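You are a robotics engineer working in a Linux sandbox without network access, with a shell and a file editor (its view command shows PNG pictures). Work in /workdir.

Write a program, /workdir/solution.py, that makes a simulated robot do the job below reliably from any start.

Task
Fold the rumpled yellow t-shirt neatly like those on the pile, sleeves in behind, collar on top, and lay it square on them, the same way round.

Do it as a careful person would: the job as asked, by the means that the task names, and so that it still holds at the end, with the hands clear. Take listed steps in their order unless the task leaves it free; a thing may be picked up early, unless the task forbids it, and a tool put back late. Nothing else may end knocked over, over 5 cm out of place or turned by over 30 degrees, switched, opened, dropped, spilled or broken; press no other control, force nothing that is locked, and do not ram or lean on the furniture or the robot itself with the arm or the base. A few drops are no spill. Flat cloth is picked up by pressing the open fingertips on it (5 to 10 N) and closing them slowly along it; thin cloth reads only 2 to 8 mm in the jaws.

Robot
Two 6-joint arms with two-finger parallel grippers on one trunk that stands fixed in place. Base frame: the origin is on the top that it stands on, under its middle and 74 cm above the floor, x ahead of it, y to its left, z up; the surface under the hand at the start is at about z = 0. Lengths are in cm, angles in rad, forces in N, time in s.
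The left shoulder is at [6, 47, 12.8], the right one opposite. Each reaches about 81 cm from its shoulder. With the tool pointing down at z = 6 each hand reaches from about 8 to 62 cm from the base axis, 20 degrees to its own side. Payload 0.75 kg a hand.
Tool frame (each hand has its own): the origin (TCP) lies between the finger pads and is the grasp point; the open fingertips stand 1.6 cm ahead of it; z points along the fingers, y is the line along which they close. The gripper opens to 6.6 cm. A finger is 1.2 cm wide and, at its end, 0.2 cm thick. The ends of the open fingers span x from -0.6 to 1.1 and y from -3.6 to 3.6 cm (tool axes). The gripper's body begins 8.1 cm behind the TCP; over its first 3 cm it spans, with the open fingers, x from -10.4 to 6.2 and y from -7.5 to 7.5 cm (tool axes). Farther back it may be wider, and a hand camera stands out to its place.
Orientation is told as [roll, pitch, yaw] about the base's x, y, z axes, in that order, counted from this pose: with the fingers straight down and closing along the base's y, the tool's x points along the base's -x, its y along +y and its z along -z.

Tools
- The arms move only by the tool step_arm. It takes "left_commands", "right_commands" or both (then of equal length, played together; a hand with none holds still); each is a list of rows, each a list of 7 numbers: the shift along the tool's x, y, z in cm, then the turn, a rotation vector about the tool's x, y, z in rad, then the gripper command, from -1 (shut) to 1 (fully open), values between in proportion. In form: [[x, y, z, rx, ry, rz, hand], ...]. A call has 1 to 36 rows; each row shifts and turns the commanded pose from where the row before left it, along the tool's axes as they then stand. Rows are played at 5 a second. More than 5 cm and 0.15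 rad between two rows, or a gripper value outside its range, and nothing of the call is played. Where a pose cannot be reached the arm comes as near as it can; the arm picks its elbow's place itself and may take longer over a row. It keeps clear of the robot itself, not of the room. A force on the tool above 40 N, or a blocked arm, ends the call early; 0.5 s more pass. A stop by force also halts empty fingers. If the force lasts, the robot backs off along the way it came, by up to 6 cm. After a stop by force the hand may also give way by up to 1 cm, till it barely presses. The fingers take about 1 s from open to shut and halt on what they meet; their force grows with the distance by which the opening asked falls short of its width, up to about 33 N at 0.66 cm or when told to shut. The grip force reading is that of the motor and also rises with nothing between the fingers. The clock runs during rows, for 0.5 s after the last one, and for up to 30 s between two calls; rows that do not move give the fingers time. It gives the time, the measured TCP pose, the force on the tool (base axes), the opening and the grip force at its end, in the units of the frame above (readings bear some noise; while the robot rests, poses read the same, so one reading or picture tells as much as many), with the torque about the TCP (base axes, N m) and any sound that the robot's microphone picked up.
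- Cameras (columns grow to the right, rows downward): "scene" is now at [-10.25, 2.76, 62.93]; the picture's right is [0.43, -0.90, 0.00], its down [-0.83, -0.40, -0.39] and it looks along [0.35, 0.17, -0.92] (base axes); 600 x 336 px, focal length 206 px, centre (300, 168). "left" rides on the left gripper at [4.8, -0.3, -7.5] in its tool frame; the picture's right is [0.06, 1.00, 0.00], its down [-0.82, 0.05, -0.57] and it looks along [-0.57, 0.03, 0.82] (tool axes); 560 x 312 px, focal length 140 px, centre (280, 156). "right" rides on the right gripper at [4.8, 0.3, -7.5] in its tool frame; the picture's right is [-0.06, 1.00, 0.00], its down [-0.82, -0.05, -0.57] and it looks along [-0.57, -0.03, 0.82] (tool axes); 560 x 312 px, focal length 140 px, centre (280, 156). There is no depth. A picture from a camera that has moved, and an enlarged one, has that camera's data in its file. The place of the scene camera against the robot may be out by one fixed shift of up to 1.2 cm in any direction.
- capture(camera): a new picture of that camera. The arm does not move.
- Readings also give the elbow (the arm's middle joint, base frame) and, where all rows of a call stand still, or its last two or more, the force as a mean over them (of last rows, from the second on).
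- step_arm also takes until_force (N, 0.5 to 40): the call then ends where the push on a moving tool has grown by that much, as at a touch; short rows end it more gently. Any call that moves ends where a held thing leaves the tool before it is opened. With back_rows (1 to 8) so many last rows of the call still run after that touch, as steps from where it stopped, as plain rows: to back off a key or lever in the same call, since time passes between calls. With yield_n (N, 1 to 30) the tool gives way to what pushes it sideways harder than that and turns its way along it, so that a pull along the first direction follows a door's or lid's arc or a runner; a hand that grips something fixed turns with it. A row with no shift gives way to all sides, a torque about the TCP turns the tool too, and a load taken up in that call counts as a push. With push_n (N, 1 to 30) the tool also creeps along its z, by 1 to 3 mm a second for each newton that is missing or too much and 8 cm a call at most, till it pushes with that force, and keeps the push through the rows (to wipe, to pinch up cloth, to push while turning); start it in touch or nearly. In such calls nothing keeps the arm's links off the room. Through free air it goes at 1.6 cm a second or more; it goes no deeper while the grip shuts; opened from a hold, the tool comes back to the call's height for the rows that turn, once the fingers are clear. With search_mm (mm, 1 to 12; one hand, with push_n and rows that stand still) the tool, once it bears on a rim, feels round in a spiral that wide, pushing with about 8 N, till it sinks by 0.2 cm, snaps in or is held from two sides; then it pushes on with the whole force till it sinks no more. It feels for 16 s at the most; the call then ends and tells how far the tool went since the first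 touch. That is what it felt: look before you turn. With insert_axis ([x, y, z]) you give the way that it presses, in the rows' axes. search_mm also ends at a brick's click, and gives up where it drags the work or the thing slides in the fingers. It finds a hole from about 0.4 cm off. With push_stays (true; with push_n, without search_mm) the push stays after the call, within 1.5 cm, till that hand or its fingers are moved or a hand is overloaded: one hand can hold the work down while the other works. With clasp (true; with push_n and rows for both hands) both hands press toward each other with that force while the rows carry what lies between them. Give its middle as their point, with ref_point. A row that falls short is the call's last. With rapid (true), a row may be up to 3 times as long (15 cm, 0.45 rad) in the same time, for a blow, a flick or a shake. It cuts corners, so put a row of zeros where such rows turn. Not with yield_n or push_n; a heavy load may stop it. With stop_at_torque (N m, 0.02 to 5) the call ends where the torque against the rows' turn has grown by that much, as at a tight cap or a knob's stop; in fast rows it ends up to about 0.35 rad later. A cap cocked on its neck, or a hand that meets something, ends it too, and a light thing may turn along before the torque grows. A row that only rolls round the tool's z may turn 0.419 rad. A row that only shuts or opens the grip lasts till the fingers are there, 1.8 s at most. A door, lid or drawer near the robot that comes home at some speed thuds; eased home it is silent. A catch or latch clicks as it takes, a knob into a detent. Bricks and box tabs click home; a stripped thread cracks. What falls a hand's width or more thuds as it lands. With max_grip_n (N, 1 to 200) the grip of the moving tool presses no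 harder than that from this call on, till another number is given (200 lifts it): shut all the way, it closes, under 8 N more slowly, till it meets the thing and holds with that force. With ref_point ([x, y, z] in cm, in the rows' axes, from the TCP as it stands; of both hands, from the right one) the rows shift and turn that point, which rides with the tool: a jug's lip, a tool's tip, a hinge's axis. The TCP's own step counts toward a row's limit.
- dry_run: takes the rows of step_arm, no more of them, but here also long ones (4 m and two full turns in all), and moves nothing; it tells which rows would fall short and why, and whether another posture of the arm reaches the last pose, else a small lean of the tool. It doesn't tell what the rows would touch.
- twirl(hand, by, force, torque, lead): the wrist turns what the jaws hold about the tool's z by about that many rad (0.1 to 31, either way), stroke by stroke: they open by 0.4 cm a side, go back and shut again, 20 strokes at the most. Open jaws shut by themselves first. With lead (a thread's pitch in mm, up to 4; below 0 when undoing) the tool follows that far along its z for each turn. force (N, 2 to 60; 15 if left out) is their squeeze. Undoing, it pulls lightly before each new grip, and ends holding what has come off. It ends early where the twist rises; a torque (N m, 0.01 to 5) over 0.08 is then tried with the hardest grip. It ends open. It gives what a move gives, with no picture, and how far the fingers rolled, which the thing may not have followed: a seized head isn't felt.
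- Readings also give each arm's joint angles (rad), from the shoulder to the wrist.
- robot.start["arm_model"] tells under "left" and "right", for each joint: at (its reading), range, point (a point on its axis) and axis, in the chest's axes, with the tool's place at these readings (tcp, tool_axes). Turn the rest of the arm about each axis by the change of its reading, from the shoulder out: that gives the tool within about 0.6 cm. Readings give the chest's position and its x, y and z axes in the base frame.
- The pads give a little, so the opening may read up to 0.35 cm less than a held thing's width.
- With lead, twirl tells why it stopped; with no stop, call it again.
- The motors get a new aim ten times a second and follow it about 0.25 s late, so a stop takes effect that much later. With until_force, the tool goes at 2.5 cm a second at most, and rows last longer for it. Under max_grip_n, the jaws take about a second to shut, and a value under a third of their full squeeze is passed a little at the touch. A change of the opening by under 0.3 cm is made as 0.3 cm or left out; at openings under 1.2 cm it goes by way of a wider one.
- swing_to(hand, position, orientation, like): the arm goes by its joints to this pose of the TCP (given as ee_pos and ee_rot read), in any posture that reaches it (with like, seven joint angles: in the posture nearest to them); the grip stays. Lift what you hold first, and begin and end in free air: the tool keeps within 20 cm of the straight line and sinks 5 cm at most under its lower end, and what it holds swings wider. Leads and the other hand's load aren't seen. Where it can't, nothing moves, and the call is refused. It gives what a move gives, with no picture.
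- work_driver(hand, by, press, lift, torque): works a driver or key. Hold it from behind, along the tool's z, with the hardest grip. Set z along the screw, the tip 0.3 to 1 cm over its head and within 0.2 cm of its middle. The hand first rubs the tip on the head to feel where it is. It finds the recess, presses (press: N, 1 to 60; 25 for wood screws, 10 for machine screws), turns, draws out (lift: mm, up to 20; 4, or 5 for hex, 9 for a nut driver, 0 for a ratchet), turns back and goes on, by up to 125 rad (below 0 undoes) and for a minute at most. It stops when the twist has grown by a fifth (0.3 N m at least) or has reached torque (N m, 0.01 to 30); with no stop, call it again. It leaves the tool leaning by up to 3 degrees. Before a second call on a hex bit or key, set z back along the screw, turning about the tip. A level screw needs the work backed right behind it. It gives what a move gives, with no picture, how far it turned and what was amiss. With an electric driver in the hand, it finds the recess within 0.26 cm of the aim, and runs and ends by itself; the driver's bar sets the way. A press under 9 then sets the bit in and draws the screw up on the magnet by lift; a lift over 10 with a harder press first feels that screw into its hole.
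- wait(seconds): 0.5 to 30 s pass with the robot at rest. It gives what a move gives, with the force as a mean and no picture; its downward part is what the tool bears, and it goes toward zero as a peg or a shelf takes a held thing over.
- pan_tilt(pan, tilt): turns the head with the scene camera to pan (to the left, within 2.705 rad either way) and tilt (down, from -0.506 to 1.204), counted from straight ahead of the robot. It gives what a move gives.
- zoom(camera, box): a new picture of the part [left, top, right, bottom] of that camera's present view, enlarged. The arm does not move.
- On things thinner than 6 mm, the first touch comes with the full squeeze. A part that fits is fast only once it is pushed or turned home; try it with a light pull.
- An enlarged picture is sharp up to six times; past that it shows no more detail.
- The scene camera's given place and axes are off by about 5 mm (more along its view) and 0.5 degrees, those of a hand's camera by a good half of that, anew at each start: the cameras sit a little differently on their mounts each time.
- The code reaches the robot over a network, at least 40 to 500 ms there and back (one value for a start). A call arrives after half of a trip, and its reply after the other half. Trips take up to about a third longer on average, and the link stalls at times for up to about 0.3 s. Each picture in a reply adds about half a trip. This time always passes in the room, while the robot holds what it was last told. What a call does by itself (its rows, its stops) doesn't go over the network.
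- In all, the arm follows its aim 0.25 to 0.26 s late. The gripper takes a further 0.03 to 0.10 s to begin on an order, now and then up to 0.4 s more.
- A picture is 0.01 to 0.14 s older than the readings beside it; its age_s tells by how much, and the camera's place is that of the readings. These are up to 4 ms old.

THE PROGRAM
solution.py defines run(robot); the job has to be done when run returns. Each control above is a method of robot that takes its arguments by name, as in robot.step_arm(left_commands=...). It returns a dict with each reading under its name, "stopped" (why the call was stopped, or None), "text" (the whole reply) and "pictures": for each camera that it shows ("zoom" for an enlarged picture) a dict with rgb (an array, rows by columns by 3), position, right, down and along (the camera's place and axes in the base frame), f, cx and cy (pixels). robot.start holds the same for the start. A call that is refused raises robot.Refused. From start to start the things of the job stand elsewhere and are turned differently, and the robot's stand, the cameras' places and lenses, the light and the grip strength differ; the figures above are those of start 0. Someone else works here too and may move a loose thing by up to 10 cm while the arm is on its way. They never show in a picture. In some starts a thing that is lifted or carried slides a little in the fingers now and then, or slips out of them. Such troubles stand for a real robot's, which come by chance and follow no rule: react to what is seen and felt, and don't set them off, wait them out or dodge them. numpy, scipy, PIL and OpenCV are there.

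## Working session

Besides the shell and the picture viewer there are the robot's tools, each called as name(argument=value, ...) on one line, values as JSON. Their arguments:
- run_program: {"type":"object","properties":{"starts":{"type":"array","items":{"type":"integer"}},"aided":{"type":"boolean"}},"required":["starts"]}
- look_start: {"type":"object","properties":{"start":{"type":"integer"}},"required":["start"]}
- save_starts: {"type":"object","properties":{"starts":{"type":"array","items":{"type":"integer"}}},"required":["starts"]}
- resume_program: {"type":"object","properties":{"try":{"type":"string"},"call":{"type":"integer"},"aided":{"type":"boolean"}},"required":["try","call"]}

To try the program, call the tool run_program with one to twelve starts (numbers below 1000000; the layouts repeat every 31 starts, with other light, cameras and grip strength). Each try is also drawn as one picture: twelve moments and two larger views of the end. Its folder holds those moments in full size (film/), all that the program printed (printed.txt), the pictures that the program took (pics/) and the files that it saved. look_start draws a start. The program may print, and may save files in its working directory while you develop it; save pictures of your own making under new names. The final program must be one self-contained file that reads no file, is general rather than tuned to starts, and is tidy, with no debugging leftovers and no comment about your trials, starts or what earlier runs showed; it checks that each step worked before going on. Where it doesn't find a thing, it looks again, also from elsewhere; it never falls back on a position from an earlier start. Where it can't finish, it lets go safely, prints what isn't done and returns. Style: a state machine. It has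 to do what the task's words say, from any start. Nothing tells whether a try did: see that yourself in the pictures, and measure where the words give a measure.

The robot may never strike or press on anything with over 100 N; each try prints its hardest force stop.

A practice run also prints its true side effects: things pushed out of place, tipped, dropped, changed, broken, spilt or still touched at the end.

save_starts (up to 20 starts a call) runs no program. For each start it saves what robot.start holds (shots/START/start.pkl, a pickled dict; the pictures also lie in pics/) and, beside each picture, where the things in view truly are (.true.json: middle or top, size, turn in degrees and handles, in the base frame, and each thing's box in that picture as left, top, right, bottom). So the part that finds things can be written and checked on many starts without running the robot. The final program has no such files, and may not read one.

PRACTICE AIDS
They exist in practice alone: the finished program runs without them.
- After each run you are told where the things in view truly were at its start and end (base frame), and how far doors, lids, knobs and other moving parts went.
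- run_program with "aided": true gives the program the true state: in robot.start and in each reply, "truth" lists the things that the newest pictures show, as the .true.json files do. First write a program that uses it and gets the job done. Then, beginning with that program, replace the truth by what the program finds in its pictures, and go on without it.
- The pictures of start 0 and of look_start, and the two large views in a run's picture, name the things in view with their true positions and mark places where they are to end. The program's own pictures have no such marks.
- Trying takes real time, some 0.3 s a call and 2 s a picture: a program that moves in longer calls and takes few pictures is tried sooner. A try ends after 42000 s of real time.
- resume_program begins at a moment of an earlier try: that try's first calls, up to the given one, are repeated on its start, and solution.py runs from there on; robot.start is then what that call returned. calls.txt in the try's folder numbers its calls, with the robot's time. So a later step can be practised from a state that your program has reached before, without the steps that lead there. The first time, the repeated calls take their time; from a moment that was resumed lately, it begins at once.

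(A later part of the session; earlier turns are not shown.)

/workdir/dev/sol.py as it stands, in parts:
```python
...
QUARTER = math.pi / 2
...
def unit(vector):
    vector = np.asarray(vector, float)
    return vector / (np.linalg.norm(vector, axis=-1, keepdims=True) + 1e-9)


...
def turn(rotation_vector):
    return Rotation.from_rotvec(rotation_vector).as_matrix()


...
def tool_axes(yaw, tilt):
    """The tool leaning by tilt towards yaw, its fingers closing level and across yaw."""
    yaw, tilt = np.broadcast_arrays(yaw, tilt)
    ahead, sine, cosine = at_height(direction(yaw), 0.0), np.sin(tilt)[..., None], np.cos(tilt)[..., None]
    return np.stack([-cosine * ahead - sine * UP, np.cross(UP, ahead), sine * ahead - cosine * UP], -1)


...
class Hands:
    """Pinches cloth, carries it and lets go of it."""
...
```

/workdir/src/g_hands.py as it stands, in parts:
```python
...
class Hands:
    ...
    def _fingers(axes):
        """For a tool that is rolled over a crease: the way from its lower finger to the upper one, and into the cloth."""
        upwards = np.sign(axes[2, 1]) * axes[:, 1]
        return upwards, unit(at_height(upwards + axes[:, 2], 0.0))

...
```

```bash
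cd /workdir; cat src/h_survey.py; cat src/b_motion.py
```

```text
# ---------------------------------------------------------------- where to work

def reach_cost(side, points, height=0.0):
    """How awkward it is for a hand to work above these points of the table."""
    distance = np.linalg.norm(points - SHOULDER[side][:2], axis=-1)
    stretch = np.hypot(distance, max(height - 13, 0)) - 0.5 * min(height, 14)
    return (0.01 * excess(stretch - 56) + 0.5 * excess(stretch - 69) + 0.2 * excess(22 - distance)
            + 0.5 * excess(12 - post_gap(side, points, height)))


def pair_cost(points, height=0.0):
    """How awkward it is for both hands to work above their points at once."""
    cost = 30 * excess(-0.1 - unit(points["left"] - points["right"])[..., 1])
    for side in SIDES:
        arm, other = (points[each] - SHOULDER[side][:2] for each in (side, OTHER[side]))
        share = np.clip((other * arm).sum(-1) / ((arm * arm).sum(-1) + 1e-6), 0, 1)
        cost += reach_cost(side, points[side], height)
        cost += 0.1 * excess(13 - np.linalg.norm(other - share[..., None] * arm, axis=-1))
    return cost


def snug_cost(points):
    """How awkward it is for hands that work close together to lean away from each other."""
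    return sum(20 * excess(0.2 - (unit(points[side] - points[OTHER[side]])
                                  * unit(SHOULDER[side][:2] - points[side])).sum(-1)) for side in SIDES)


def both_ways(first, second):
    """The two ways to share two things out between the hands."""
    return [{"left": first, "right": second}, {"left": second, "right": first}]


class Floor:
    """How ill each point of the table suits cloth that only lies there, and cloth that has to be seen and pinched."""

    def __init__(self, eyes):
        points, edge = TABLE_GRID.points(), eyes.table.top.field
        self.things = things = np.minimum(eyes.table.things.field, eyes.pile.distance(points))
        hidden = eyes.behind_pile(eyes.PILE_MARGIN).field
        self.blocked = excess(1.5 - things) + 0.03 * excess(5 - things)
        self.loose = 0.15 * np.minimum(self.blocked, 16) + 0.08 * np.clip(edge + 2, 0, 12) + 0.1 * np.clip(2 - hidden, 0, 4)
        self.firm = excess(2.5 - np.minimum(things, hidden)) + excess(edge + 2.5) + 0.05 * excess(edge + 6)
        self.middles = points[(self.firm < 0.5) & (np.abs(points[..., 1]) < 44) & (points[..., 0] > 0) & (points % 2 == 0).all(-1)]
        room = np.minimum(things, -edge) - 0.3 * np.linalg.norm(points - (25, 0), axis=-1)
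        self.middle = points.reshape(-1, 2)[room.argmax()]


def sampled(field, points):
    cells = np.clip(np.round(TABLE_GRID.cells(points)).astype(int), 0, np.array(TABLE_GRID.shape) - 1)
    return field[cells[..., 0], cells[..., 1]]


class Places:
    """The frames in which the shirt lies fairly free on the table, with the cost of each.

    The shirt is given by the points of its body and by those of its sleeves, which may ride up on things.
    """

    def __init__(self, floor, body, sleeves):
        self.floor, footprint = floor, np.vstack([body, sleeves])
        origins, angles, costs = [], [], []
        for angle in np.radians(np.arange(-180, 180, 7.5)):
            turned = Frame((0, 0), angle).world(footprint)
            origins.append(floor.middles - turned.mean(0))
            angles.append(np.full(len(floor.middles), angle))
            points = origins[-1][:, None] + turned
            costs.append(sampled(floor.loose, points).sum(1) + sampled(floor.blocked, points[:, :len(body)]).max(1)
                         + 0.01 * np.linalg.norm(floor.middles - (20, 0), axis=1))
        costs = np.concatenate(costs)
        kept = costs < costs.min() + 30
        self.origins, self.angles, self.costs = np.vstack(origins)[kept], np.concatenate(angles)[kept], costs[kept]
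        self.v = direction(self.angles)
        self.u = self.v[:, ::-1] * (1, -1)

    def world(self, local):
        return self.origins + local[0] * self.u + local[1] * self.v

    def pair(self, spots, shift=(0, 0), height=0.0):
        """The cost in each frame of having the hands above these spots."""
        return pair_cost({side: self.world(np.add(spot, shift)) for side, spot in spots.items()}, height)

    def firm(self, *spots):
        """The cost in each frame of needing these spots on the table and in plain view."""
        return sum(sampled(self.floor.firm, self.world(spot)) for spot in spots)

    def lay(self, spots, way, profile):
        """The cost in each frame of laying cloth down along a way, with the hands ending on these spots."""
        return self.pair(spots) + self.pair(spots, -profile[0, 0] * np.array(way), profile[0, 1])

    def best(self, costs):
        total = self.costs + costs
        return float(total.min()), Frame(self.origins[total.argmin()], self.angles[total.argmin()])


def lattice(us, vs):
    return np.array([(u, v) for u in us for v in vs], float)


# The shirt's parts and pinches in its own frame, and the ways of the hands as (way still to go, height).
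BODY = lattice(np.linspace(-HALF_WIDTH, HALF_WIDTH, 9), np.linspace(-LENGTH, -2, 11))
SLEEVES = np.array([(way * u, v) for way in (1, -1) for u, v in ((19, -7), (24, -10), (18, -12), (21.5, -14), (19, -18))])
DIAGONAL = Frame((-4.75, -26.75), -2.25)
TOP_PINCH, HEM_PINCH = -3.3, 2.0 - LENGTH
SHOULDER_SPOT, CORNER_SPOT = (12.3, -4.0), (13.4, HEM_PINCH)
SHEET_SLOPE = slope_down(40, 6)
DIAGONAL_SLOPE = slope_down(30, 6, 1.5)
TRAIL_SLOPE = slope_down(51, 4, 6)
FIRST_FOLD_SLOPE = np.array([(41, 35.5), (35, 32), (29, 25.5), (23, 18.5), (16, 13), (10, 8.2), (5, 4.5), (0, 1.0)])
SECOND_FOLD_RISE = np.array([(1.8, 5), (5.5, 10), (10.5, 14.5), (15, 16.5), (19, 16.5)])
SECOND_FOLD_SLOPE = np.array([(14, 11.8), (9.5, 8.2), (4.7, 4.4), (0, 1.0)])
HALF_LEVEL, GRIP_LEVEL, HALF_FOLD_TRAVEL = -20.6, -7.5, 23.0
HALF_FOLD_RISE = np.array([(25, 4), (29, 8.5), (35, 12.5)])
HALF_FOLD_SLOPE = np.array([(24, 13), (15, 13), (9.5, 12.5), (5.5, 9), (2.5, 5.3), (0, 1.5)])
PACKET_SLOPE = np.array([(17, 17.5), (17, 12), (12.5, 10.8), (8, 8.5), (4, 5.8), (1.2, 3.7), (0, 2.0)])


def fold_spots(way, top_hand):
    """The ends of a side's crease, shared out between the hands."""
    return {top_hand: np.array([way * CREASE, TOP_PINCH]), OTHER[top_hand]: np.array([way * HEM_CREASE, HEM_PINCH])}


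def across(spot, right_hand):
    """A spot on the shirt's right and its mirror image, shared out between the hands."""
    return {right_hand: np.array(spot), OTHER[right_hand]: np.array(spot) * (-1, 1)}


class Survey:
    """The best places on this table for each step, as (cost, frame), with an eye to the steps that follow."""

    def __init__(self, eyes):
        self.pile, self.floor = eyes.pile, Floor(eyes)
        self.edge_of = {side: -int(SIGN[side]) if self.pile.frame.v[0] > 0 else int(SIGN[side]) for side in SIDES}
        self.strips = {key: place for way in (1, -1) for key, place in self._strips(way).items()}

    def _strips(self, way):
        """Where to lay the shirt as its first side is folded, by that side and the hand at the collar."""
        body = BODY.copy()
        body[:, 0] = way * np.minimum(way * body[:, 0], CREASE)
        places = Places(self.floor, np.unique(body, axis=0), SLEEVES[way * SLEEVES[:, 0] < 0])
        later = np.minimum(*(places.pair(spots) + places.pair(spots, (way * 19, 0), 15)
                             for spots in (fold_spots(-way, side) for side in SIDES)))
        later += places.firm(*lattice((-CREASE, CREASE), (TOP_PINCH, -22, HEM_PINCH)), (0, 0), (0, -LENGTH))
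        middle = {side: np.array([(CREASE - 2) * self.edge_of[side], HALF_LEVEL]) for side in SIDES}
        later += places.pair(middle) + places.pair(middle, (0, HALF_FOLD_RISE[-1, 0] - HALF_FOLD_TRAVEL), HALF_FOLD_RISE[-1, 1])
        later += places.pair(middle, (0, -HALF_FOLD_TRAVEL))
        later += snug_cost({side: places.world(spot + (0, -8)) for side, spot in middle.items()})
        later += 0.5 * places.firm(*lattice((-CREASE, 0, CREASE), [HALF_LEVEL - HALF_FOLD_TRAVEL - 1]))
        later += sum(0.15 * excess(11 - sampled(self.floor.things, places.world(spot)))
                     for spot in lattice((-CREASE, CREASE), [GRIP_LEVEL - HALF_FOLD_TRAVEL]))
        later += 0.3 * wrapped(places.angles - self.pile.frame.angle) ** 2
        return {(way, side): places.best(later + places.lay(fold_spots(way, side), (way, 0), FIRST_FOLD_SLOPE))
                for side in SIDES}

    def _flat(self):
        """The places for the whole shirt, and the cost in each of going on to fold it."""
        places = Places(self.floor, BODY, SLEEVES)
        later = np.min([cost + places.pair(fold_spots(way, side))
                        + places.firm(*fold_spots(way, side).values(), (way * 14, -LENGTH), (way * 14, -30))
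                        for (way, side), (cost, _) in self.strips.items()], 0)
        return places, later + places.firm((-8, 0), (8, 0))

    @functools.cache
    def sheet(self, spot, right_hand):
        """Where to lay the whole shirt, held by its shoulders or by the corners of its hem."""
        places, later = self._flat
        way = (0, 1 if spot == SHOULDER_SPOT else -1)
        return places.best(later + places.lay(across(spot, right_hand), way, SHEET_SLOPE))

    @functools.cache
    def diagonal(self, first, way):
        """Where to lay the shirt out between a cuff, in the first hand and on this side, and the far corner of its hem."""
        def placed(points):
            local = DIAGONAL.local(points)
            return np.stack([way * local[..., 0], -np.abs(local[..., 1])], -1)

        places = Places(self.floor, placed(BODY[DIAGONAL.local(BODY)[:, 1] < 1]), placed(SLEEVES))
        later = np.minimum(*(places.pair({side: placed(spot) for side, spot in across(SHOULDER_SPOT, hand).items()})
                             + self.sheet(SHOULDER_SPOT, hand)[0] for hand in SIDES))
        later += places.firm(*placed(lattice((-12, 0, 12), [-2])))
        if way < 0:
            later += 10 + min(self.sheet(CORNER_SPOT, hand)[0] for hand in SIDES) - min(self.strips.values(), key=cost_of)[0]
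        return places.best(later + places.lay(across((way * 24, 0), first), (0, 1), DIAGONAL_SLOPE))

    @functools.cache
    def trail(self, side):
        """Where one hand draws the hanging shirt out, so that the other hand reaches its far end."""
        places = Places(self.floor, lattice((-6, 0, 6), np.arange(-48, -5, 4)), lattice([0], (-4, 0)))
        costs = sum(places.pair({side: (0, 0), OTHER[side]: (0, v)}) + places.firm((0, v)) for v in (-48, -38))
        costs += reach_cost(side, places.world((0, -TRAIL_SLOPE[0, 0])), TRAIL_SLOPE[0, 1])
        costs += min(self.diagonal(side, way)[0] for way in (1, -1))
        return places.best(costs + 4 * (1 - np.cos(places.angles - SIGN[side] * math.pi / 4)))


# ---------------------------------------------------------------- motion

class Arms:
    """Moves both hands through poses, each the fingertips' place and the tool's axes in the base frame.

    Rows are queued, and flush() plays them in short calls.
    """

    ROW_SHIFT, ROW_TURN = 4.5, 0.14
    ROWS_PER_CALL, ROWS_WITH_CLOTH = 16, 9
    LARGEST_LAG, FRICTION = 5.5, 3.0

    def __init__(self, robot):
        self.robot = robot
        self.reading = robot.start
        self.rows = []
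        self.aim = {side: self.pose(side) for side in SIDES}
        self.opening = {side: self.width(side) for side in SIDES}

    def pose(self, side):
        axes = Rotation.from_euler("xyz", self.reading[side + "_ee_rot"]).as_matrix() @ TOOL_DOWN
        return np.array(self.reading[side + "_ee_pos"], float) + axes @ FINGERTIP, axes

    def place(self, side):
        return self.pose(side)[0]

    def lag(self, side):
        """How far the soft joints have left a hand from its aim."""
        return self.place(side) - self.aim[side][0]

    def width(self, side):
        return float(self.reading[side + "_grip_width"])

    def push(self, side):
        """How hard a hand that has just come down presses on what is under it."""
        return self.reading[side + "_ft_force"][2] - self.FRICTION

    def holds_cloth(self, side):
        return self.opening[side] == 0 and 0.04 < self.width(side) < 2.5

    def resync(self):
        """Starts afresh from where the hands are measured to be."""
        self.rows = []
        self.reading = self.robot.wait(seconds=0.5)
        self.aim = {side: self.pose(side) for side in SIDES}
        self.opening = {side: 0.0 if self.width(side) < 1.2 else self.width(side) for side in SIDES}

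    def step(self, poses=None, openings=None):
        """Queues one row."""
        row = {}
        for side in SIDES:
            (point, axes), opening = self.aim[side], self.opening[side]
            self.aim[side] = next_point, next_axes = (poses or {}).get(side, (point, axes))
            self.opening[side] = (openings or {}).get(side, opening)
            shift = next_point - point - (next_axes - axes) @ FINGERTIP
            grip = min(2 * self.opening[side] / FULL_OPENING - 1, 1)
            command = [float(value) for value in (*(axes.T @ shift), *turn_between(axes, next_axes), grip)]
            row[side] = command, next_point, side in (poses or {}) or side in (openings or {})
        self.rows.append(row)

    def pause(self, sides, rows):
        for _ in range(rows):
            self.step({side: self.aim[side] for side in sides})

    def work_fingers(self, openings, rows, shifts=None):
        """Queues an even change of the openings; a slight roll keeps the rows from waiting for the fingers."""
        starts = {side: (*self.aim[side], self.opening[side]) for side in openings}
        for row in range(1, rows + 1):
            roll, share = turn((0, 0, 0.004 * (row % 2))), row / rows
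            self.step({side: (point + share * shifts[side] if shifts else point, axes @ roll)
                       for side, (point, axes, _) in starts.items()},
                      {side: (1 - share) * opening + share * openings[side] for side, (_, _, opening) in starts.items()})

    def flush(self):
        while self.rows:
            most = self.ROWS_WITH_CLOTH if any(0.04 < self.width(side) < 2.5 for side in SIDES) else self.ROWS_PER_CALL
            size = math.ceil(len(self.rows) / math.ceil(len(self.rows) / most))
            part, self.rows = self.rows[:size], self.rows[size:]
            sides = [side for side in SIDES if any(row[side][2] for row in part)]
            self.reading = self.robot.step_arm(**{side + "_commands": [row[side][0] for row in part] for side in sides})
            if self.reading["stopped"]:
                raise Setback("a move was stopped: " + str(self.reading["stopped"]))
            if "out of reach" in self.reading["text"] or any(
                    np.linalg.norm(self.place(side) - part[-1][side][1]) > self.LARGEST_LAG for side in sides):
                raise Setback("a hand fell short of its pose")

    def queue(self, ways, speed=ROW_SHIFT, openings=None):
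        """Queues the hands' lists of (point, axes or None) to be gone through together, at speed cm a row."""
        here = {side: self.aim[side] for side in ways}
        fine = []
        for index in range(max(map(len, ways.values()))):
            goal = {}
            for side, way in ways.items():
                point, axes = way[min(index, len(way) - 1)]
                goal[side] = np.asarray(point, float), here[side][1] if axes is None else axes
            count = 1 + int(8 * self._rows_needed(here, goal, speed))
            fine += [{side: within_reach(side, *pose) for side, pose in poses.items()}
                     for poses in self._between(here, goal, count)]
            here = goal
        for poses, following in zip(fine, fine[1:] + [None]):
            if following is None or self._rows_needed(self.aim, following, speed) > 1:
                count = 1 + int(self._rows_needed(self.aim, poses, self.ROW_SHIFT))
                for row in self._between(self.aim, poses, count):
                    self.step(row, openings)

    def move(self, ways, speed=ROW_SHIFT, openings=None):
        self.queue(ways, speed, openings)
        self.flush()

    @staticmethod
    def _between(starts, ends, count):
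        lines = {side: (*starts[side], point - starts[side][0], turn_between(starts[side][1], axes))
                 for side, (point, axes) in ends.items()}
        return [{side: (point + share * shift, axes @ turn(share * twist))
                 for side, (point, axes, shift, twist) in lines.items()} for share in np.arange(1, count + 1) / count]

    def _rows_needed(self, starts, ends, speed):
        return max(max(np.linalg.norm(point - starts[side][0]) / speed,
                       np.linalg.norm(turn_between(starts[side][1], axes)) / self.ROW_TURN)
                   for side, (point, axes) in ends.items())

    def swing(self, side, point, axes):
        """Goes to a pose by the joints, which frees a stuck arm and makes its aim exact again."""
        angles = Rotation.from_matrix(axes @ TOOL_DOWN).as_euler("xyz")
        self.reading = self.robot.swing_to(hand=side, position=(point - axes @ FINGERTIP).tolist(),
                                           orientation=angles.tolist(), like=[0.0, -0.3, 0.0, 1.7, 0.0, 1.7, 0.0])
        self.aim[side] = (point, axes) if np.linalg.norm(self.place(side) - point) < 3 else self.pose(side)
```

```bash
cd /workdir; cat src/a_geometry.py; cat dev/layer.py; cat dev/build.py
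```

```text
import contextlib
import enum
import functools
import itertools
import math

import cv2
import numpy as np
from scipy.optimize import least_squares
from scipy.spatial.transform import Rotation

SIDES = ("left", "right")
OTHER = {"left": "right", "right": "left"}
SIGN = {"left": 1.0, "right": -1.0}
UP = np.array([0.0, 0.0, 1.0])
QUARTER = math.pi / 2

# The robot (cm, rad).
SHOULDER = {side: np.array([6.0, 47.0 * SIGN[side], 12.8]) for side in SIDES}
UPPER_ARM, FOREARM, HAND = 30.6, 30.0, 21.6
WRIST_REACH, WRIST_BEND, STOOP = 59.0, 2.08, 1.2
TOOL_DOWN = np.diag([-1.0, 1.0, -1.0])
FULL_OPENING = 6.6
FINGERTIP = np.array([0.25, 0.0, 1.6])
GRIPPER_HULL = np.array(
    [[6.2, 0, -7], [2.5, 7.5, -8.1], [2.5, -7.5, -8.1], [-2.5, 7.5, -8.1], [-2.5, -7.5, -8.1],
     [2.5, 0, -8.1], [2, 4, -4], [2, -4, -4], [-10.4, 2.5, -8.1], [-10.4, -2.5, -8.1],
     [-13, 0, -12], [4, 0, -14], [4, 4, -20], [4, -4, -20]]) - FINGERTIP
POST_FOOT, POST_TOP = np.array([1.0, 0.0, 0.0]), np.array([-16.0, 0.0, 52.0])
HEAD, HEAD_RADIUS = np.array([-14.0, 0.0, 61.0]), 9.0
POST_RADIUS, POST_FOOT_RADIUS, ARM_FOOT_RADIUS = 2.5, 5.0, 10.7


class Setback(Exception):
    """A step did not work; the job looks again and goes on from what it sees."""


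class OutOfReach(Setback):
    """The hands cannot do a step where the shirt lies."""


# ---------------------------------------------------------------- geometry

def unit(vector):
    vector = np.asarray(vector, float)
    return vector / (np.linalg.norm(vector, axis=-1, keepdims=True) + 1e-9)


def heading(vector):
    return math.atan2(vector[1], vector[0])


def direction(angle):
    return np.stack([np.cos(angle), np.sin(angle)], -1)


def wrapped(angle, period=2 * math.pi):
    return (angle + period / 2) % period - period / 2


def at_height(xy, z):
    xy = np.asarray(xy, float)[..., :2]
    return np.concatenate([xy, np.broadcast_to(z, xy.shape[:-1])[..., None]], -1)


def turn(rotation_vector):
    return Rotation.from_rotvec(rotation_vector).as_matrix()


def turn_between(start, end):
    """The rotation vector, in the axes of start, that leads from start to end."""
    return Rotation.from_matrix(start.T @ end).as_rotvec()


def tool_axes(yaw, tilt):
    """The tool leaning by tilt towards yaw, its fingers closing level and across yaw."""
    yaw, tilt = np.broadcast_arrays(yaw, tilt)
    ahead, sine, cosine = at_height(direction(yaw), 0.0), np.sin(tilt)[..., None], np.cos(tilt)[..., None]
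    return np.stack([-cosine * ahead - sine * UP, np.cross(UP, ahead), sine * ahead - cosine * UP], -1)


def lean_of(axes):
    """The level rotation vector by which a tool leans away from straight down."""
    return unit(np.cross(-UP, axes[:, 2])) * math.acos(np.clip(-axes[2, 2], -1, 1))


def yaw_of(axes):
    """The yaw that a tool has when it is stood upright."""
    return heading(-(turn(-lean_of(axes)) @ axes)[:, 0])


def bearing(side, point):
    return heading(np.asarray(point)[:2] - SHOULDER[side][:2])


def outward(side, point, tilt):
    """The pose at point with the tool leaning straight away from the arm's shoulder."""
    return np.asarray(point, float), tool_axes(bearing(side, point), tilt)


def give(side, point):
    """By how many cm a hand's aim has to sink for each newton that it is to press at this point."""
    return (np.linalg.norm((point - SHOULDER[side])[:2]) / 28) ** 1.8 / 28


def arm_posture(side, point, axes):
    """Shoulder-to-wrist distance, upper arm's stoop, wrist's bend and forearm's direction for poses."""
    wrist = point - HAND * axes[..., 2] - SHOULDER[side]
    span = np.linalg.norm(wrist, axis=-1)
    inner = np.arccos(np.clip((span ** 2 + FOREARM ** 2 - UPPER_ARM ** 2) / (2 * span * FOREARM), -1, 1))
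    slope = np.arctan2(np.hypot(wrist[..., 0], wrist[..., 1]), wrist[..., 2])
    forearm = at_height(unit(wrist[..., :2]) * np.sin(slope + inner)[..., None], np.cos(slope + inner))
    return span, slope - inner, np.arccos(np.clip((forearm * axes[..., 2]).sum(-1), -1, 1)), forearm


def within_reach(side, point, axes):
    """The nearest pose that the arm holds without stretching out or overbending its wrist."""
    for _ in range(400):
        span, stoop, bend, _ = arm_posture(side, point, axes)
        if span <= WRIST_REACH and stoop <= STOOP and bend <= WRIST_BEND:
            break
        away = unit(point - SHOULDER[side])
        if axes[:, 2] @ away > 0.9:
            point = point - 0.1 * away
        else:
            axes = turn(0.01 * unit(np.cross(axes[:, 2], away))) @ axes
    return point, axes


def post_distance(points):
    """The distance of points from the head and the post that carries it."""
    along = POST_TOP - POST_FOOT
    share = np.clip((points - POST_FOOT) @ along / (along @ along), 0, 1)
    return np.minimum(np.linalg.norm(points - POST_FOOT - share[..., None] * along, axis=-1) - POST_RADIUS,
                      np.linalg.norm(points - HEAD, axis=-1) - HEAD_RADIUS)


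def excess(values):
    """The squares of what lies above zero."""
    return np.maximum(values, 0) ** 2


def box_distance(local, half_size):
    """Signed distance of points from a rectangle about the origin."""
    beyond = np.abs(local) - half_size
    return np.linalg.norm(np.maximum(beyond, 0), axis=-1) + np.minimum(beyond.max(-1), 0)


class Frame:
    """Axes on the table: v runs towards a shirt's collar and u to the right of that."""

    def __init__(self, origin, angle):
        self.origin = np.asarray(origin, float)
        self.angle = float(angle)
        self.v = direction(self.angle)
        self.u = np.array([self.v[1], -self.v[0]])

    def world(self, local):
        local = np.asarray(local, float)
        return self.origin + local[..., :1] * self.u + local[..., 1:] * self.v

    def local(self, points):
        offset = np.asarray(points, float)[..., :2] - self.origin
        return np.stack([offset @ self.u, offset @ self.v], -1)

    def moved(self, local=(0.0, 0.0), twist=0.0):
        return Frame(self.world(local), self.angle + twist)


# ================================================================ development layer
import json, os, re, sys, time, traceback
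np.set_printoptions(precision=1, suppress=True, linewidth=220)


class Spy:
    def __init__(S, r): S.r = r; S.start = r.start; S.Refused = r.Refused; S.n = 0; S.t = r.start.get('time', 0); S.last = None; S.truth = None; S.times = open('times.txt', 'w')
    def __getattr__(S, k):
        f = getattr(S.r, k)
        def g(**a):
            t = time.time(); o = f(**a); S.n += 1; dt = time.time() - t
            S.times.write('%d %s %d %.1f %.0f\n' % (S.n, k, len(a.get('left_commands') or a.get('right_commands') or ()), o.get('time', S.t) - S.t, dt)); S.times.flush()
            if dt > 330: print('   SLOW', S.n, k, '%.1f s sim %.0f s real' % (o.get('time', S.t) - S.t, dt), flush=True)
            S.t = o.get('time', S.t)
            if k in ('capture', 'zoom') and o.get('truth'):
                S.truth = [t for t in o['truth'] if t.get('name') == 'yellow t-shirt']
                with open('truth.txt', 'a') as fh: fh.write('%d %s\n' % (S.n, json.dumps([t for t in o['truth'] if 't-shirt' in t.get('name', '')])))
            if k in ('step_arm', 'swing_to'):
                S.last = o; extra = [l for l in o.get('text', '').split('\n') if not re.match(r'(time|left_|right_|chest|head|left joints|right joints)', l)]
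                if extra: print('   TEXT', S.n, ' / '.join(extra)[:330], flush=True)
            return o
        return g


class Canvas:
    def __init__(S, view, frame, half=32, ppc=7, z=0.4):
        S.f = frame; S.half = half; S.ppc = ppc; t = (np.arange(2 * half * ppc) + .5) / ppc - half
        S.im = view.sample(view.rgb, at_height(S.f.world(np.stack(np.meshgrid(t, -t), -1)), z))[..., ::-1].copy()
    def px(S, p): l = S.f.local(p); return np.round(np.stack([l[..., 0] + S.half, S.half - l[..., 1]], -1) * S.ppc - .5).astype(np.int32)
    def dot(S, p, col, r=3):
        for q in np.atleast_2d(S.px(np.array(p))): cv2.circle(S.im, tuple(map(int, q)), r, col, -1)


class DevHands(Hands):
    def logged(S, f, poses, thick, *args):
        a = S.arms; j = S.job; S.L = {s: [] for s in poses}; flush = a.flush; t = j.robot.t
        def logged():
            flush()
            for s, (p, _) in poses.items():
                shut = a.opening[s] == 0
                S.L[s].append('z%.1f F%.0f' % (a.place(s)[2], a.reading[s + '_ft_force'][2]) + (' e%s W%.2f' % ((a.place(s) - p)[:2], a.width(s)) if shut else ''))
            if thick and not j.puppet and a.place(s)[2] < 2: j.snap('grip', a.place(s), 10, poses)
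        a.flush = logged
        try: f(poses, *args)
        finally:
            a.flush = flush
            for s, (p, A) in poses.items():
                print('     press %s r=%.0f tilt=%.0f' % (s[0], np.linalg.norm((p - SHOULDER[s])[:2]), np.degrees(np.linalg.norm(lean_of(A)))), '>'.join(S.L[s]), '%.0fs' % (j.robot.t - t), flush=True)
                j.dots.append((a.place(s), (0, 0, 255)))
    def pinch(S, poses, opening, ridges=1): S.logged(super().pinch, poses, False, opening, ridges)
    def scoop(S, side, point, axes): S.logged(lambda poses: Hands.scoop(S, side, point, axes), {side: (point, axes)}, True)
    def carry(S, leg, speed, rest=0):
        a = S.arms; j = S.job; late = j.last_move in Job.FOLDING[1:]
        if j.V.get('verbose'):
            c = [max(float(pose_costs(s, *leg[s][k], j.eyes.pile, leg[OTHER[s]][k][0] if len(leg) == 2 else None)) for s in leg) for k in range(len(next(iter(leg.values()))))]
            if max(c) > 6: print('     costs', np.round(c))
        super().carry(leg, speed, rest)
        if j.V.get('verbose') == 1: print('     carry', j.clock(), ' | '.join('%s %s lag%s w%.2f q%s' % (s[0], a.place(s), a.lag(s), a.width(s), np.array(a.reading[s + '_joint angles'])[[0, 1, 3, 4, 5, 6]]) for s in leg))
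        if late and not j.puppet:
            q = (a.place('left') + a.place('right')) / 2; j.snap('held', at_height(q, q[2] / 2 + 2), max(22, q[2] * .7), SIDES if rest else ())
            j.truth(j.laid_in if j.last_move is State.FOLD_IN_HALF else Frame(q[:2], heading(a.place('left') - a.place('right')) + QUARTER * j.survey.edge_of['left']), q)
    def lay(S, leg, speed, exact=1):
        super().lay(leg, speed, exact); a = S.arms; j = S.job
        print('     laid', j.clock(), ' | '.join('%s err%s w%.2f' % (s[0], a.place(s) - leg[s][-1][0], a.width(s)) for s in leg), flush=True); j.dots = j.dots[-2:] * (j.last_move is State.FOLD_SECOND_SIDE) + [(a.place(s), (255, 0, 0)) for s in leg]


class Dev(Job):
    def __init__(S, robot, V, puppet=None):
        super().__init__(Spy(robot)); S.V = V; S.hands = DevHands(S.arms); S.hands.job = S; S.t0 = time.time(); S.k = 0; S.dots = []; S.puppet = puppet
        for k, v in V.items():
            for o in (S, S.hands):
                if hasattr(o, k): setattr(o, k, v)
            if k in globals(): globals()[k] = np.array(v) if isinstance(v, list) else v
        find = S.eyes.find_pile
        def logged(*a):
            p = S.eyes.pile; e = find(*a); d = S.eyes.pile.shift_from(p) if p else 0
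            if a or d > .5 or e > .3: print('   find_pile err %.2f shift %.1f' % (e, d))
            return e
        S.eyes.find_pile = logged
        for st in State: setattr(S, st.value, S.wrap(st, getattr(S, st.value)))
    def truth(S, F, hands=None):
        L = lambda p: '(%.1f %.1f %.1f)' % (*F.local(p), p[2])
        for t in S.robot.truth or []: print('       truth', '' if hands is None else 'hands' + L(hands), 'neck', L(t['neck']) if 'neck' in t else '', 'own', ' '.join(map(L, t.get('own_corners', []))), 'top', t.get('top_z'), 'open', t.get('lies_open'), '' if hands is not None else 'corners ' + ' '.join(map(L, t.get('corners', []))), flush=True)
    def clock(S): return '[%d] %.0fs/%.0f' % (S.robot.n, S.robot.t, time.time() - S.t0)
    def wrap(S, st, f):
        def g():
            if st is not State.ASSESS: print(S.clock(), st.name, flush=True)
            try: r = f()
            except (Setback, S.robot.Refused):
                a = S.arms; print('   SETBACK', S.clock(), ' | '.join('%s %s w%.2f q%s' % (s[0], a.place(s), a.width(s), np.array(a.reading[s + '_joint angles'])[[0, 1, 3, 4, 5, 6]]) for s in SIDES), flush=True)
                if not S.puppet: S.snap('setback')
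                raise
            if S.puppet: S.puppet.after(st, S)
            return r
        return g
    def save(S, tag, im): S.k += 1; cv2.imwrite(f'd{S.k:02d}_{tag}.png', im)
    def snap(S, tag, pt=None, m=20, hands=()):
        e = S.eyes
        if pt is None: S.save(tag, S.robot.capture(camera='scene')['pictures']['scene']['rgb'][:, 130:470, ::-1].copy())
        else: S.save(tag, e.enlarge(np.array([pt + m * UP * .7, pt - m * UP * .7]), m * .6)['rgb'][:, 132:468, ::-1].copy())
        for s in hands: S.save(tag + '_' + s, S.robot.capture(camera=s)['pictures'][s]['rgb'][:, 100:460, ::-1].copy())
    def calibrate(S):
        if S.puppet: S.eyes.turn_head(); S.hands.go(Hands.REST, dict.fromkeys(SIDES, 0.0)); S.eyes.calibrated = True; return State.ASSESS
        r = super().calibrate(); print('   cal', [round(float(x), 4) for x in S.eyes.correction]); return r
    def _cheapest(S, options, kind=Plan):
        t = time.process_time()
        try: best = super()._cheapest(options, kind)
        except OutOfReach:
            print('   no plan', [(round(float(o[0]), 1), round(kind(S.eyes.pile, *o[1]).cost, 1)) for o in options]); raise
        S.plan = p = best[0]
        def tell(s, k):
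            (q, R), (o, _) = ([p.starts[x], *(l[x][-1] for l in p.legs)][k] for x in (s, OTHER[s] if kind is EdgePlan else s))
            if kind is Plan: return round(math.degrees(yaw_of(R))), round(math.degrees(np.linalg.norm(lean_of(R))))
            D = unit(o - q); return tuple(round(float(x), 1) for x in (R[:, 2] @ D, R[:, 2] @ np.cross(D, UP) * S.survey.edge_of[s], R[2, 2]))
        print('   plan', [round(float(o[0]), 1) for o in options], round(p.cost, 1), [(x.world((0, -21)).round().tolist(), round(math.degrees(x.angle))) if isinstance(x, Frame) else x for x in best[1:]],
              {s[0]: [tell(s, k) for k in range(len(p.legs) + 1)] for s in p.starts}, '%.1fs' % (time.process_time() - t), flush=True)
        if S.puppet: S.puppet.planned(S, best)
        return best
    def _judge_packet(S):
        r = super()._judge_packet()
        if S.V.get('lenient') and S.trunk is not None and S.trunk.length < 30: return State.LAY_ON_PILE
        return r
    def _draw_trail(S):
        r = super()._draw_trail()
        if S.puppet: S.puppet.trail(*r)
        return r
    def assess(S):
        S.trunk = None; folded = S.folded; first = S.survey is None; r = super().assess(); s = S.sight; t = S.trunk
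        if first: print('   pile', S.eyes.pile.frame.origin, '%.0f' % math.degrees(S.eyes.pile.frame.angle), 'strips', {f'{k[0]}{k[1][0]}': (round(c, 1), F.world((0, -21)).round().tolist(), round(math.degrees(F.angle))) for k, (c, F) in S.survey.strips.items()})
        o = '%s look area %.0f print %.0f' % (S.clock(), s.silhouette.area, len(s.print) / 36)
        if not S.folded: o += ' collar %.2f hems %s' % (likely_collars(s.silhouette)[0][0], [round(h[0], 1) for h in likely_hems(s.silhouette)[:2]])
        if t: o += ' | folded %s len %.1f top %.1f hem(r %.2f s %.2f) ' % (folded, t.length, t.top, t.hem.roughness, t.hem.slope) + ' '.join('side%d(%.1f..%.1f r %.2f b %.1f%s)' % (w, t.reach(w, -5), t.reach(w, -40), e.roughness, e.bulge, '' if e.seen else ' unseen') for w, e in t.sides.items()) + ' print %s wr %.0f' % (t.frame.local(s.print_middle), s.wrinkles(t))
        print(o, flush=True)
        if t: S.truth(t.frame)
        if t:
            C = Canvas(s.view, t.frame.moved((0, -21)), 26, 9, .8) if t.length > 28 else Canvas(s.view, t.frame.moved((0, -11)), 18, 13, 1.3)
            for u in (-9, 9): C.dot(t.frame.world([(u, v) for v in range(-44, 3, 3)]), (255, 255, 255), 1)
            C.dot(t.frame.origin, (0, 255, 0), 2)
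        else: C = Canvas(s.view, Frame(s.silhouette.centre, 0))
        for p, c in S.dots[-4:]: C.dot(p[:2], c)
        S.dots = []; S.save('look_' + r.value, C.im); S.dump(folded); return r
    def dump(S, folded):
        F = S.laid_in; d = dict(correction=S.eyes.correction.tolist(), last_move=S.last_move and S.last_move.name, folded=list(folded), laid_in=F and [*F.origin.tolist(), F.angle], lays=S.lays, shakes=S.shakes)
        with open('states.txt', 'a') as fh: fh.write('%d %r\n' % (S.robot.n, d))
    def load(S, d):
        S.eyes.correction = np.array(d['correction']); S.eyes.calibrated = True; S.last_move = d['last_move'] and State[d['last_move']]; S.folded = tuple(d['folded']); S.lays = d.get('lays', 0); S.shakes = d.get('shakes', 0)
        S.laid_in = d['laid_in'] and Frame(d['laid_in'][:2], d['laid_in'][2])
        for s in SIDES: S.arms.swing(s, *S.arms.aim[s])
        if 'pile' in d: S.eyes.pile = Pile(Frame(d['pile'][:2], d['pile'][2]))
        return State[d.get('state', 'ASSESS')]
    def check_pile(S):
        r = super().check_pile()
        if not S.puppet:
            e = S.eyes; e.capture(); Pf = e.pile.frame; v = e.close_up(at_height(Pf.origin, 7), 17); C = Canvas(v, Pf, 20, 11, 8); C.dot(resampled(e.pile.corners()[:4, :2], 1.5), (0, 0, 255), 1); S.save('end', C.im)
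            S.truth(Pf); print('   END pile', [round(float(x), 2) for x in (*Pf.origin, Pf.angle)], r)
        return r
    def done(S):
        super().done()
        if not S.puppet:
            with contextlib.suppress(Setback, S.robot.Refused):
                s = 'left' if S.eyes.pile.frame.origin[1] > 0 else 'right'; q = at_height(S.eyes.pile.frame.origin, 7); S.hands.go({s: outward(s, q + at_height(14 * unit((SHOULDER[s] - q)[:2]), 9), .9)})
                S.save('side', S.robot.capture(camera=s)['pictures'][s]['rgb'][:, 124:436, ::-1].copy()); S.hands.park()


def run(robot):
    out = sys.stdout; sys.stdout = open('log.txt', 'w'); no = int((re.findall(r'start(\d+)', os.getcwd()) or [0])[-1]); V = {**BASE, **VAR.get(no % 31, {})}; print(VAR.get(no % 31))
    puppet = Puppet(robot, True, V) if V.get('air') else None; job = Dev(puppet or robot, V, puppet)
    try: job.run(job.load(V['resume']) if V.get('resume') else State.CALIBRATE)
    except Exception: traceback.print_exc(file=sys.stdout); print('CRASH', job.clock())
    print('FINISHED', job.clock(), 'setbacks', job.setbacks); sys.stdout.flush(); sys.stdout = out
import glob,sys
s=''.join(open(f).read() for f in sorted(glob.glob('/workdir/src/*.py')))
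open('/workdir/dev/sol.py','w').write(s)
d=s+''.join(open('/workdir/dev/'+f).read() for f in('layer.py','puppet.py','variants.py'))
open('/workdir/dev/devsol.py','w').write(d)
if 'dev' in sys.argv: open('/workdir/solution.py','w').write(d)
if 'final' in sys.argv: open('/workdir/solution.py','w').write(s)
```

```bash
cd /workdir; cat > dev/variants.py <<'EOF'


BASE = dict(air=0, verbose=1, TIME_LIMIT=125, MOST_SETBACKS=1, refolds=3, lenient=1, layers=5)
VAR = {25: dict(TIME_LIMIT=900, resume=dict(correction=[0.0795,0.4793,0.5153,-0.0002,-0.0028,-0.0043], last_move='FOLD_IN_HALF', folded=[1,-1], laid_in=[48.37,15.42,0.4686]))}
EOF
python dev/build.py; cat > /tmp/t.py <<'EOF'
import sys; sys.path.insert(0,'/workdir/dev')
from sol import *
np.set_printoptions(precision=2,suppress=True)
for up in tool_axes(np.array([QUARTER,-QUARTER]),0.0):
    axes = turn((0,-math.radians(32),0))@up
    upwards,inw = Hands._fingers(axes)
    away = unit(np.cross(upwards, axes[:, 2]))
    roll = math.atan2(upwards[2], -axes[2, 2])
    print('z',axes[:,2],'upw',upwards,'inw',inw,'roll',math.degrees(roll))
    for opening in np.linspace(6.6,0,10):
        gap=max(opening,1.0)
        rolled = turn((roll - min(math.asin(0.6 / gap), roll)) * away) @ axes
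        u=Hands._fingers(rolled)[0]; c=-gap/2*u
        print(round(opening,1), rolled[:,2], 'inner',c+opening/2*u,'outer',c-opening/2*u)
EOF
python /tmp/t.py; tail -40 runs/019_start25/log.txt; cat runs/019_start25/calls.txt | sed -n 100,112p
```

```text
z [ 0.53  0.   -0.85] upw [ 0.85 -0.    0.53] inw [ 1. -0.  0.] roll 31.999999999999993
6.6 [ 0.09  0.   -1.  ] inner [0. 0. 0.] outer [-6.57  0.   -0.6 ]
5.9 [ 0.1   0.   -0.99] inner [0. 0. 0.] outer [-5.84  0.   -0.6 ]
5.1 [ 0.12  0.   -0.99] inner [0. 0. 0.] outer [-5.1  0.  -0.6]
4.4 [ 0.14  0.   -0.99] inner [0. 0. 0.] outer [-4.36  0.   -0.6 ]
3.7 [ 0.16  0.   -0.99] inner [0. 0. 0.] outer [-3.62  0.   -0.6 ]
2.9 [ 0.2   0.   -0.98] inner [0. 0. 0.] outer [-2.87  0.   -0.6 ]
2.2 [ 0.27  0.   -0.96] inner [0. 0. 0.] outer [-2.12  0.   -0.6 ]
1.5 [ 0.41  0.   -0.91] inner [0. 0. 0.] outer [-1.34  0.   -0.6 ]
0.7 [ 0.53  0.   -0.85] inner [-0.11  0.   -0.07] outer [-0.73  0.   -0.46]
0.0 [ 0.53  0.   -0.85] inner [-0.42  0.   -0.26] outer [-0.42  0.   -0.26]
z [ 0.53  0.   -0.85] upw [0.85 0.   0.53] inw [1. 0. 0.] roll 31.999999999999993
6.6 [ 0.09 -0.   -1.  ] inner [0. 0. 0.] outer [-6.57 -0.   -0.6 ]
5.9 [ 0.1  -0.   -0.99] inner [0. 0. 0.] outer [-5.84 -0.   -0.6 ]
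5.1 [ 0.12 -0.   -0.99] inner [0. 0. 0.] outer [-5.1 -0.  -0.6]
4.4 [ 0.14 -0.   -0.99] inner [0. 0. 0.] outer [-4.36 -0.   -0.6 ]
3.7 [ 0.16 -0.   -0.99] inner [0. 0. 0.] outer [-3.62 -0.   -0.6 ]
2.9 [ 0.2  -0.   -0.98] inner [0. 0. 0.] outer [-2.87 -0.   -0.6 ]
2.2 [ 0.27 -0.   -0.96] inner [0. 0. 0.] outer [-2.12 -0.   -0.6 ]
1.5 [ 0.41 -0.   -0.91] inner [0. 0. 0.] outer [-1.34 -0.   -0.6 ]
0.7 [ 0.53  0.   -0.85] inner [-0.11 -0.   -0.07] outer [-0.73 -0.   -0.46]
0.0 [ 0.53  0.   -0.85] inner [-0.42 -0.   -0.26] outer [-0.42 -0.   -0.26]
{'resume': {'correction': [0.0795, 0.4793, 0.5153, -0.0002, -0.0028, -0.0043], 'last_move': 'FOLD_SECOND_SIDE', 'folded': [1, -1], 'laid_in': [48, 15, 0.45]}}
   pile [ 24.3 -21.5] 22 strips {'1l': (5.2, [33.0, 12.0], 38), '1r': (59.0, [19.0, 10.0], -68), '-1l': (7.5, [31.0, 17.0], 38), '-1r': (16.6, [35.0, 11.0], -45)}
[4] 151s/11 look area 746 print 64 | folded (1, -1) len 42.8 top 1.4 hem(r 0.12 s 0.01) side-1(8.8..9.6 r 0.47 b 1.3) side1(7.6..8.4 r 0.06 b 0.1) print [  0.4 -13.2] wr 1
       truth  neck (-0.0 -0.3 0.2) own (-5.7 -42.4 0.2) (0.5 -41.9 0.2) (-8.2 -7.8 0.1) (3.7 -7.4 1.1) top 2.5 open 0.5 corners (7.5 0.3 0.6) (-10.2 -2.0 1.1) (-9.9 -41.6 0.8) (8.2 -41.4 0.9)
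[4] 151s/11 FOLD_IN_HALF
   plan [0.0] 3.9 [] {'l': [(-63, 30), (-63, 36), (-53, 36)], 'r': [(-63, 10), (-63, 36), (-63, 12)]} 0.3s
     press l r=40 tilt=30 z2.6 F3>z0.8 F10>z0.7 F11 e[-0.3 -0.1] W0.52 11s
     press r r=55 tilt=10 z2.2 F3>z0.3 F7>z0.2 F9 e[-0.1  0.1] W0.37 11s
     carry [9] 165s/233 l [36.8 18.  11.4] lag[-0.6 -0.  -1.1] w0.48 q[ 0.6 -0.   2.1  0.6  0.7 -0.9] | r [42.6  5.8  9.3] lag[-1.  -0.1 -3.2] w0.33 q[0.9 0.7 1.1 0.3 0.9 1.9]
       truth hands(-0.8 -9.3 10.4) neck (-0.3 -0.7 0.2) own (-6.4 -24.4 0.2) (0.2 -24.5 0.2) (-8.2 -8.5 0.1) (3.5 -7.7 0.8) top 11.7 open 0.31 
     carry [12] 169s/352 l [11.2  5.4  8.2] lag[ 0.1  0.7 -0.8] w0.48 q[ 1.5 -0.   2.2 -0.5  0.4  0.8] | r [17.3 -7.5  8. ] lag[ 0.1 -0.1 -1. ] w0.33 q[1.2 0.2 1.8 0.2 1.  2.3]
       truth hands(-0.7 -37.9 8.1) neck (0.3 -21.0 0.2) own (-5.7 -36.0 0.2) (0.2 -34.8 0.1) (-7.3 -28.2 0.5) (3.9 -28.0 1.8) top 9.3 open 0.24 
   TEXT 14 left hand out of reach, approached as far as the arm can: row 5 (row 5: the arm would meet the robot's body; short by 0.5 cm and 0.017 rad)
   SETBACK [14] 172s/459 l [6.9 2.3 2.1] w0.48 q[1.5 0.2 2.2 0.  0.2 0.6] | r [12.5 -9.9  2.4] w0.33 q[1.3 0.1 2.1 0.2 0.8 2.3]
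fold_in_half: a hand fell short of its pose
[15] 172s/473 RECOVER
[24] 186s/952 look area 372 print 62 | folded (1, -1) len 20.4 top 1.3 hem(r 0.17 s 0.01) side-1(9.5..9.7 r 0.52 b 0.9) side1(8.6..8.8 r 0.07 b 0.1) print [  0.8 -12.6] wr 0
       truth  neck (0.5 0.4 0.2) own (-5.3 -12.8 0.2) (0.6 -12.1 0.1) (-6.6 -6.0 0.9) (4.4 -6.2 2.1) top 4.2 open 0.27 corners (8.8 0.4 0.6) (-9.5 -1.4 1.0) (-8.6 -19.3 1.3) (7.8 -19.8 1.7)
[24] 186s/952 LAY_ON_PILE
   plan [0.0, 0.0] 17.9 [] {'l': [(0.3, 0.0, -1.0), (0.7, 0.2, -0.7), (0.9, -0.1, -0.5), (0.7, 0.2, -0.7)], 'r': [(0.3, 0.0, -1.0), (0.7, 0.2, -0.7), (0.9, -0.1, -0.5), (0.7, 0.2, -0.7)]} 0.3s
     press l r=42 tilt=18 z4.7 F3>z3.7 F3>z1.0 F10>z0.7 F13 e[ 0.  -0.1] W0.52 10s
     press r r=47 tilt=18 z4.8 F3>z3.6 F4>z0.6 F10>z0.0 F10 e[ 0.4 -0.9] W0.33 10s
     carry [33] 200s/1337 l [13.7  4.8 21.8] lag[ 0.4  0.2 -1.4] w0.33 q[ 1.6 -0.2  2.  -0.8  0.9  2.3] | r [18.  -6.1 22.3] lag[-0.   0.2 -0.9] w0.30 q[ 1.  -0.2  2.   0.7  0.8  0.2]
       truth hands(-22.5 0.1 22.0) neck (-21.8 6.1 18.4) own (-27.5 -1.6 0.2) (-21.9 -0.9 0.2) (-15.8 0.6 8.0) (-24.4 0.2 11.2) top 24.3 open 0.15 
   find_pile err 0.28 shift 1.6
     carry [39] 206s/1468 l [  8.1 -21.8  24.2] lag[ 0.1 -0.1 -1.5] w0.33 q[ 1.6  0.6  1.  -0.5  0.6  1.9] | r [ 12.5 -32.8  25.6] lag[-0.   0.  -0.1] w0.30 q[-0.1 -0.7  2.4  0.9  2.  -0.8]
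       truth hands(0.0 -15.1 24.9) neck (0.4 -10.3 20.4) own (-17.6 -13.7 1.5) (-14.2 -7.8 0.9) (3.0 -9.7 12.8) (-2.3 -16.7 13.1) top 27.5 open 0.21 
     carry [43] 209s/1525 l [  8.1 -21.8  20.6] lag[ 0.1 -0.1 -1.1] w0.33 q[ 1.6  0.6  1.1 -0.7  0.5  2. ] | r [ 12.4 -32.8  21.7] lag[-0.1 -0.  -0. ] w0.30 q[-0.1 -0.6  2.5  0.9  1.9 -0.9]
       truth hands(0.0 -15.2 21.1) neck (0.1 -10.4 16.5) own (-17.9 -13.8 1.5) (-14.2 -7.5 1.1) (5.3 -9.9 8.3) (-2.8 -16.6 9.4) top 23.4 open 0.22 
     carry [45] 211s/1598 l [ 21.5 -15.7  12.8] lag[ 0.1  0.5 -1. ] w0.33 q[ 1.5  0.6  1.2 -0.7  0.7  2.1] | r [ 25.3 -27.4  12.3] lag[-0.7 -0.1 -0.5] w0.30 q[ 0.2 -0.3  2.4  0.9  1.2 -0.8]
       truth hands(-0.3 -0.8 12.5) neck (0.4 4.7 8.9) own (-17.9 -13.9 1.4) (-14.2 -7.8 1.2) (5.6 -9.0 6.3) (-2.2 -9.5 7.7) top 15.0 open 0.32 
     carry [47] 213s/1655 l [ 25.7 -14.9   9.2] lag[ 0.3  0.1 -0.2] w0.33 q[ 1.4  0.6  1.3 -0.7  0.5  2.1] | r [ 30.1 -25.7   8.5] lag[-0.7 -0.3 -0.4] w0.30 q[ 0.2 -0.   2.3  1.   1.1 -0.9]
       truth hands(0.2 3.8 8.9) neck (0.8 7.3 6.4) own (-17.2 -14.3 1.6) (-13.7 -7.1 1.3) (5.9 -7.2 6.3) (-1.7 -6.5 7.1) top 11.3 open 0.33 
     laid [48] 213s/1666 l err[ 0.1 -0.3  0.8] w0.33 | r err[-0.  -0.1  0.1] w0.30
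[50] 217s/1741 CHECK_PILE
       truth  neck (0.8 7.3 6.4) own (-17.2 -14.3 1.6) (-13.7 -7.1 1.3) (5.9 -7.2 6.3) (-1.8 -6.6 7.2) top 10.4 open 0.33 corners (-5.5 7.6 8.2) (-17.7 -17.3 1.6) (-10.2 -20.4 1.5) (9.7 6.0 7.4)
   END pile [24.27, -21.54, 0.39] State.DONE
[53] 221s/1750 DONE
The shirt lies folded on the pile.
FINISHED [56] 228s/1763 setbacks 1
100 179.3 s swing_to
101 181.5 s step_arm
102 182.8 s wait
103 185.5 s swing_to
104 185.8 s capture
105 186.3 s zoom
106 189.9 s step_arm
107 190.9 s step_arm
108 192.2 s step_arm
109 195.0 s step_arm
110 195.3 s zoom
111 195.6 s capture
112 196.0 s capture
```

```bash
cd /workdir; timeout 500 python dev/fake.py 25 "dict(TIME_LIMIT=400,verbose=2)" 2>&1 | tail -30
```

```text
     press r r=64 tilt=30 z2.9 F0>z-0.6 F0>z-1.6 F0>z-2.6 F0>z-3.6 F0>z-4.6 F0 e[-0.2 -0.3] W1.20 11s
     press l r=38 tilt=10 z2.9 F0>z-0.1 F0>z-0.8 F0>z-1.4 F0>z-2.1 F0>z-2.7 F0 e[-0.3  0.2] W1.20 11s
[52] 79s/5 look area 1470 print 62 collar 0.15 hems [0.1, 17.1] | folded () len 43.4 top 0.7 hem(r 0.04 s 0.00) side-1(15.5..15.4 r 0.02 b 0.0) side1(15.5..15.4 r 0.04 b 0.1) print [  0.  -14.8] wr 0
[52] 79s/5 FOLD_FIRST_SIDE
   plan [5.8, 57.3, 9.9, 100.6] 1.8 [1, ([33.0, 12.0], 38)] {'l': [(8, 25), (38, 12), (38, 12)], 'r': [(8, 5), (38, 84), (38, 24)]} 0.3s
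     press l r=60 tilt=25 z2.9 F0>z-0.5 F0>z-1.5 F0>z-2.5 F0>z-3.5 F0>z-4.5 F0 e[-0.3  0.3] W1.20 10s
     press r r=49 tilt=5 z2.9 F0>z-0.3 F0>z-1.3 F0>z-2.3 F0>z-3.3 F0>z-4.3 F0 e[-0.  -0.4] W1.20 10s
     laid [64] 102s/5 l err[-0.  0. -0.] w1.20 | r err[-0.  0. -0.] w1.20
[69] 108s/6 look area 1104 print 62 | folded (1,) len 43.5 top 0.7 hem(r 0.04 s 0.00) side-1(15.4..15.3 r 0.03 b 0.1) side1(9.0..8.0 r 0.04 b 0.1) print [  0.1 -14.8] wr 0
[69] 108s/6 FOLD_SECOND_SIDE
   plan [0.0, 148.1] 0.6 [] {'l': [(37, 5), (37, 24), (37, 12)], 'r': [(37, 5), (37, 0), (37, 0)]} 0.2s
     press l r=38 tilt=5 z2.9 F0>z-0.1 F0>z-0.8 F0>z-1.5 F0>z-2.2 F0>z-2.9 F0 e[-0.4  0.2] W1.20 11s
     press r r=54 tilt=5 z2.9 F0>z-0.4 F0>z-1.4 F0>z-2.4 F0>z-3.4 F0>z-4.4 F0 e[-0.  -0.4] W1.20 11s
     laid [80] 127s/6 l err[ 0. -0. -0.] w1.20 | r err[ 0. -0.  0.] w1.20
[85] 134s/6 look area 729 print 62 | folded (1, -1) len 43.3 top 0.7 hem(r 0.03 s 0.00) side-1(8.9..7.8 r 0.03 b 0.1) side1(8.9..7.8 r 0.04 b 0.1) print [  0.  -14.7] wr 0
[85] 134s/6 FOLD_IN_HALF
   plan [0.0] 4.5 [] {'l': [(-53, 30), (-53, 36), (-53, 36)], 'r': [(-63, 30), (-63, 60), (-63, 12)]} 0.2s
     press l r=37 tilt=30 z3.1 F0>z0.1 F0>z-0.6 F0>z-1.2 F0>z-1.9 F0>z-2.6 F0 e[-0.2  0.3] W1.20 11s
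     press r r=63 tilt=30 z3.1 F0>z-0.4 F0>z-1.4 F0>z-2.4 F0>z-3.4 F0>z-4.4 F0 e[-0.2 -0.3] W1.20 11s
     laid [96] 153s/7 l err[-0. -0. -0.] w1.20 | r err[-0.  0.  0.] w1.20
[101] 159s/7 look area 387 print 59 | folded (1, -1) len 21.2 top 0.6 hem(r 0.02 s 0.00) side-1(9.1..9.1 r 0.02 b 0.0) side1(9.0..9.0 r 0.03 b 0.1) print [ -0.  -14.4] wr 0
[101] 159s/7 LAY_ON_PILE
   plan [0.0, 0.0] 10.8 [] {'l': [(0.5, 0.0, -0.8), (0.7, 0.0, -0.7), (0.9, -0.0, -0.5), (0.7, 0.2, -0.7)], 'r': [(0.5, 0.0, -0.8), (0.9, 0.1, -0.5), (0.9, -0.1, -0.5), (0.5, 0.2, -0.8)]} 0.4s
     press l r=40 tilt=32 z4.6 F0>z3.1 F0>z0.1 F0>z-0.4 F0>z-1.0 F0>z-1.5 F0>z-2.1 F0 e[-0.4  0.7] W1.20 16s
     press r r=54 tilt=32 z4.7 F0>z3.2 F0>z0.0 F0>z-1.0 F0>z-2.0 F0>z-3.0 F0>z-4.0 F0 e[ 0.1 -0.7] W1.20 14s
   find_pile err 0.24 shift 0.0
     laid [128] 202s/8 l err[ 0.  0. -0.] w1.20 | r err[-0. -0. -0.] w1.20
[130] 205s/8 CHECK_PILE
[131] 209s/8 DONE
The shirt lies folded on the pile.
```

```bash
cd /workdir; python dev/build.py dev
```

```text
(no output)
```

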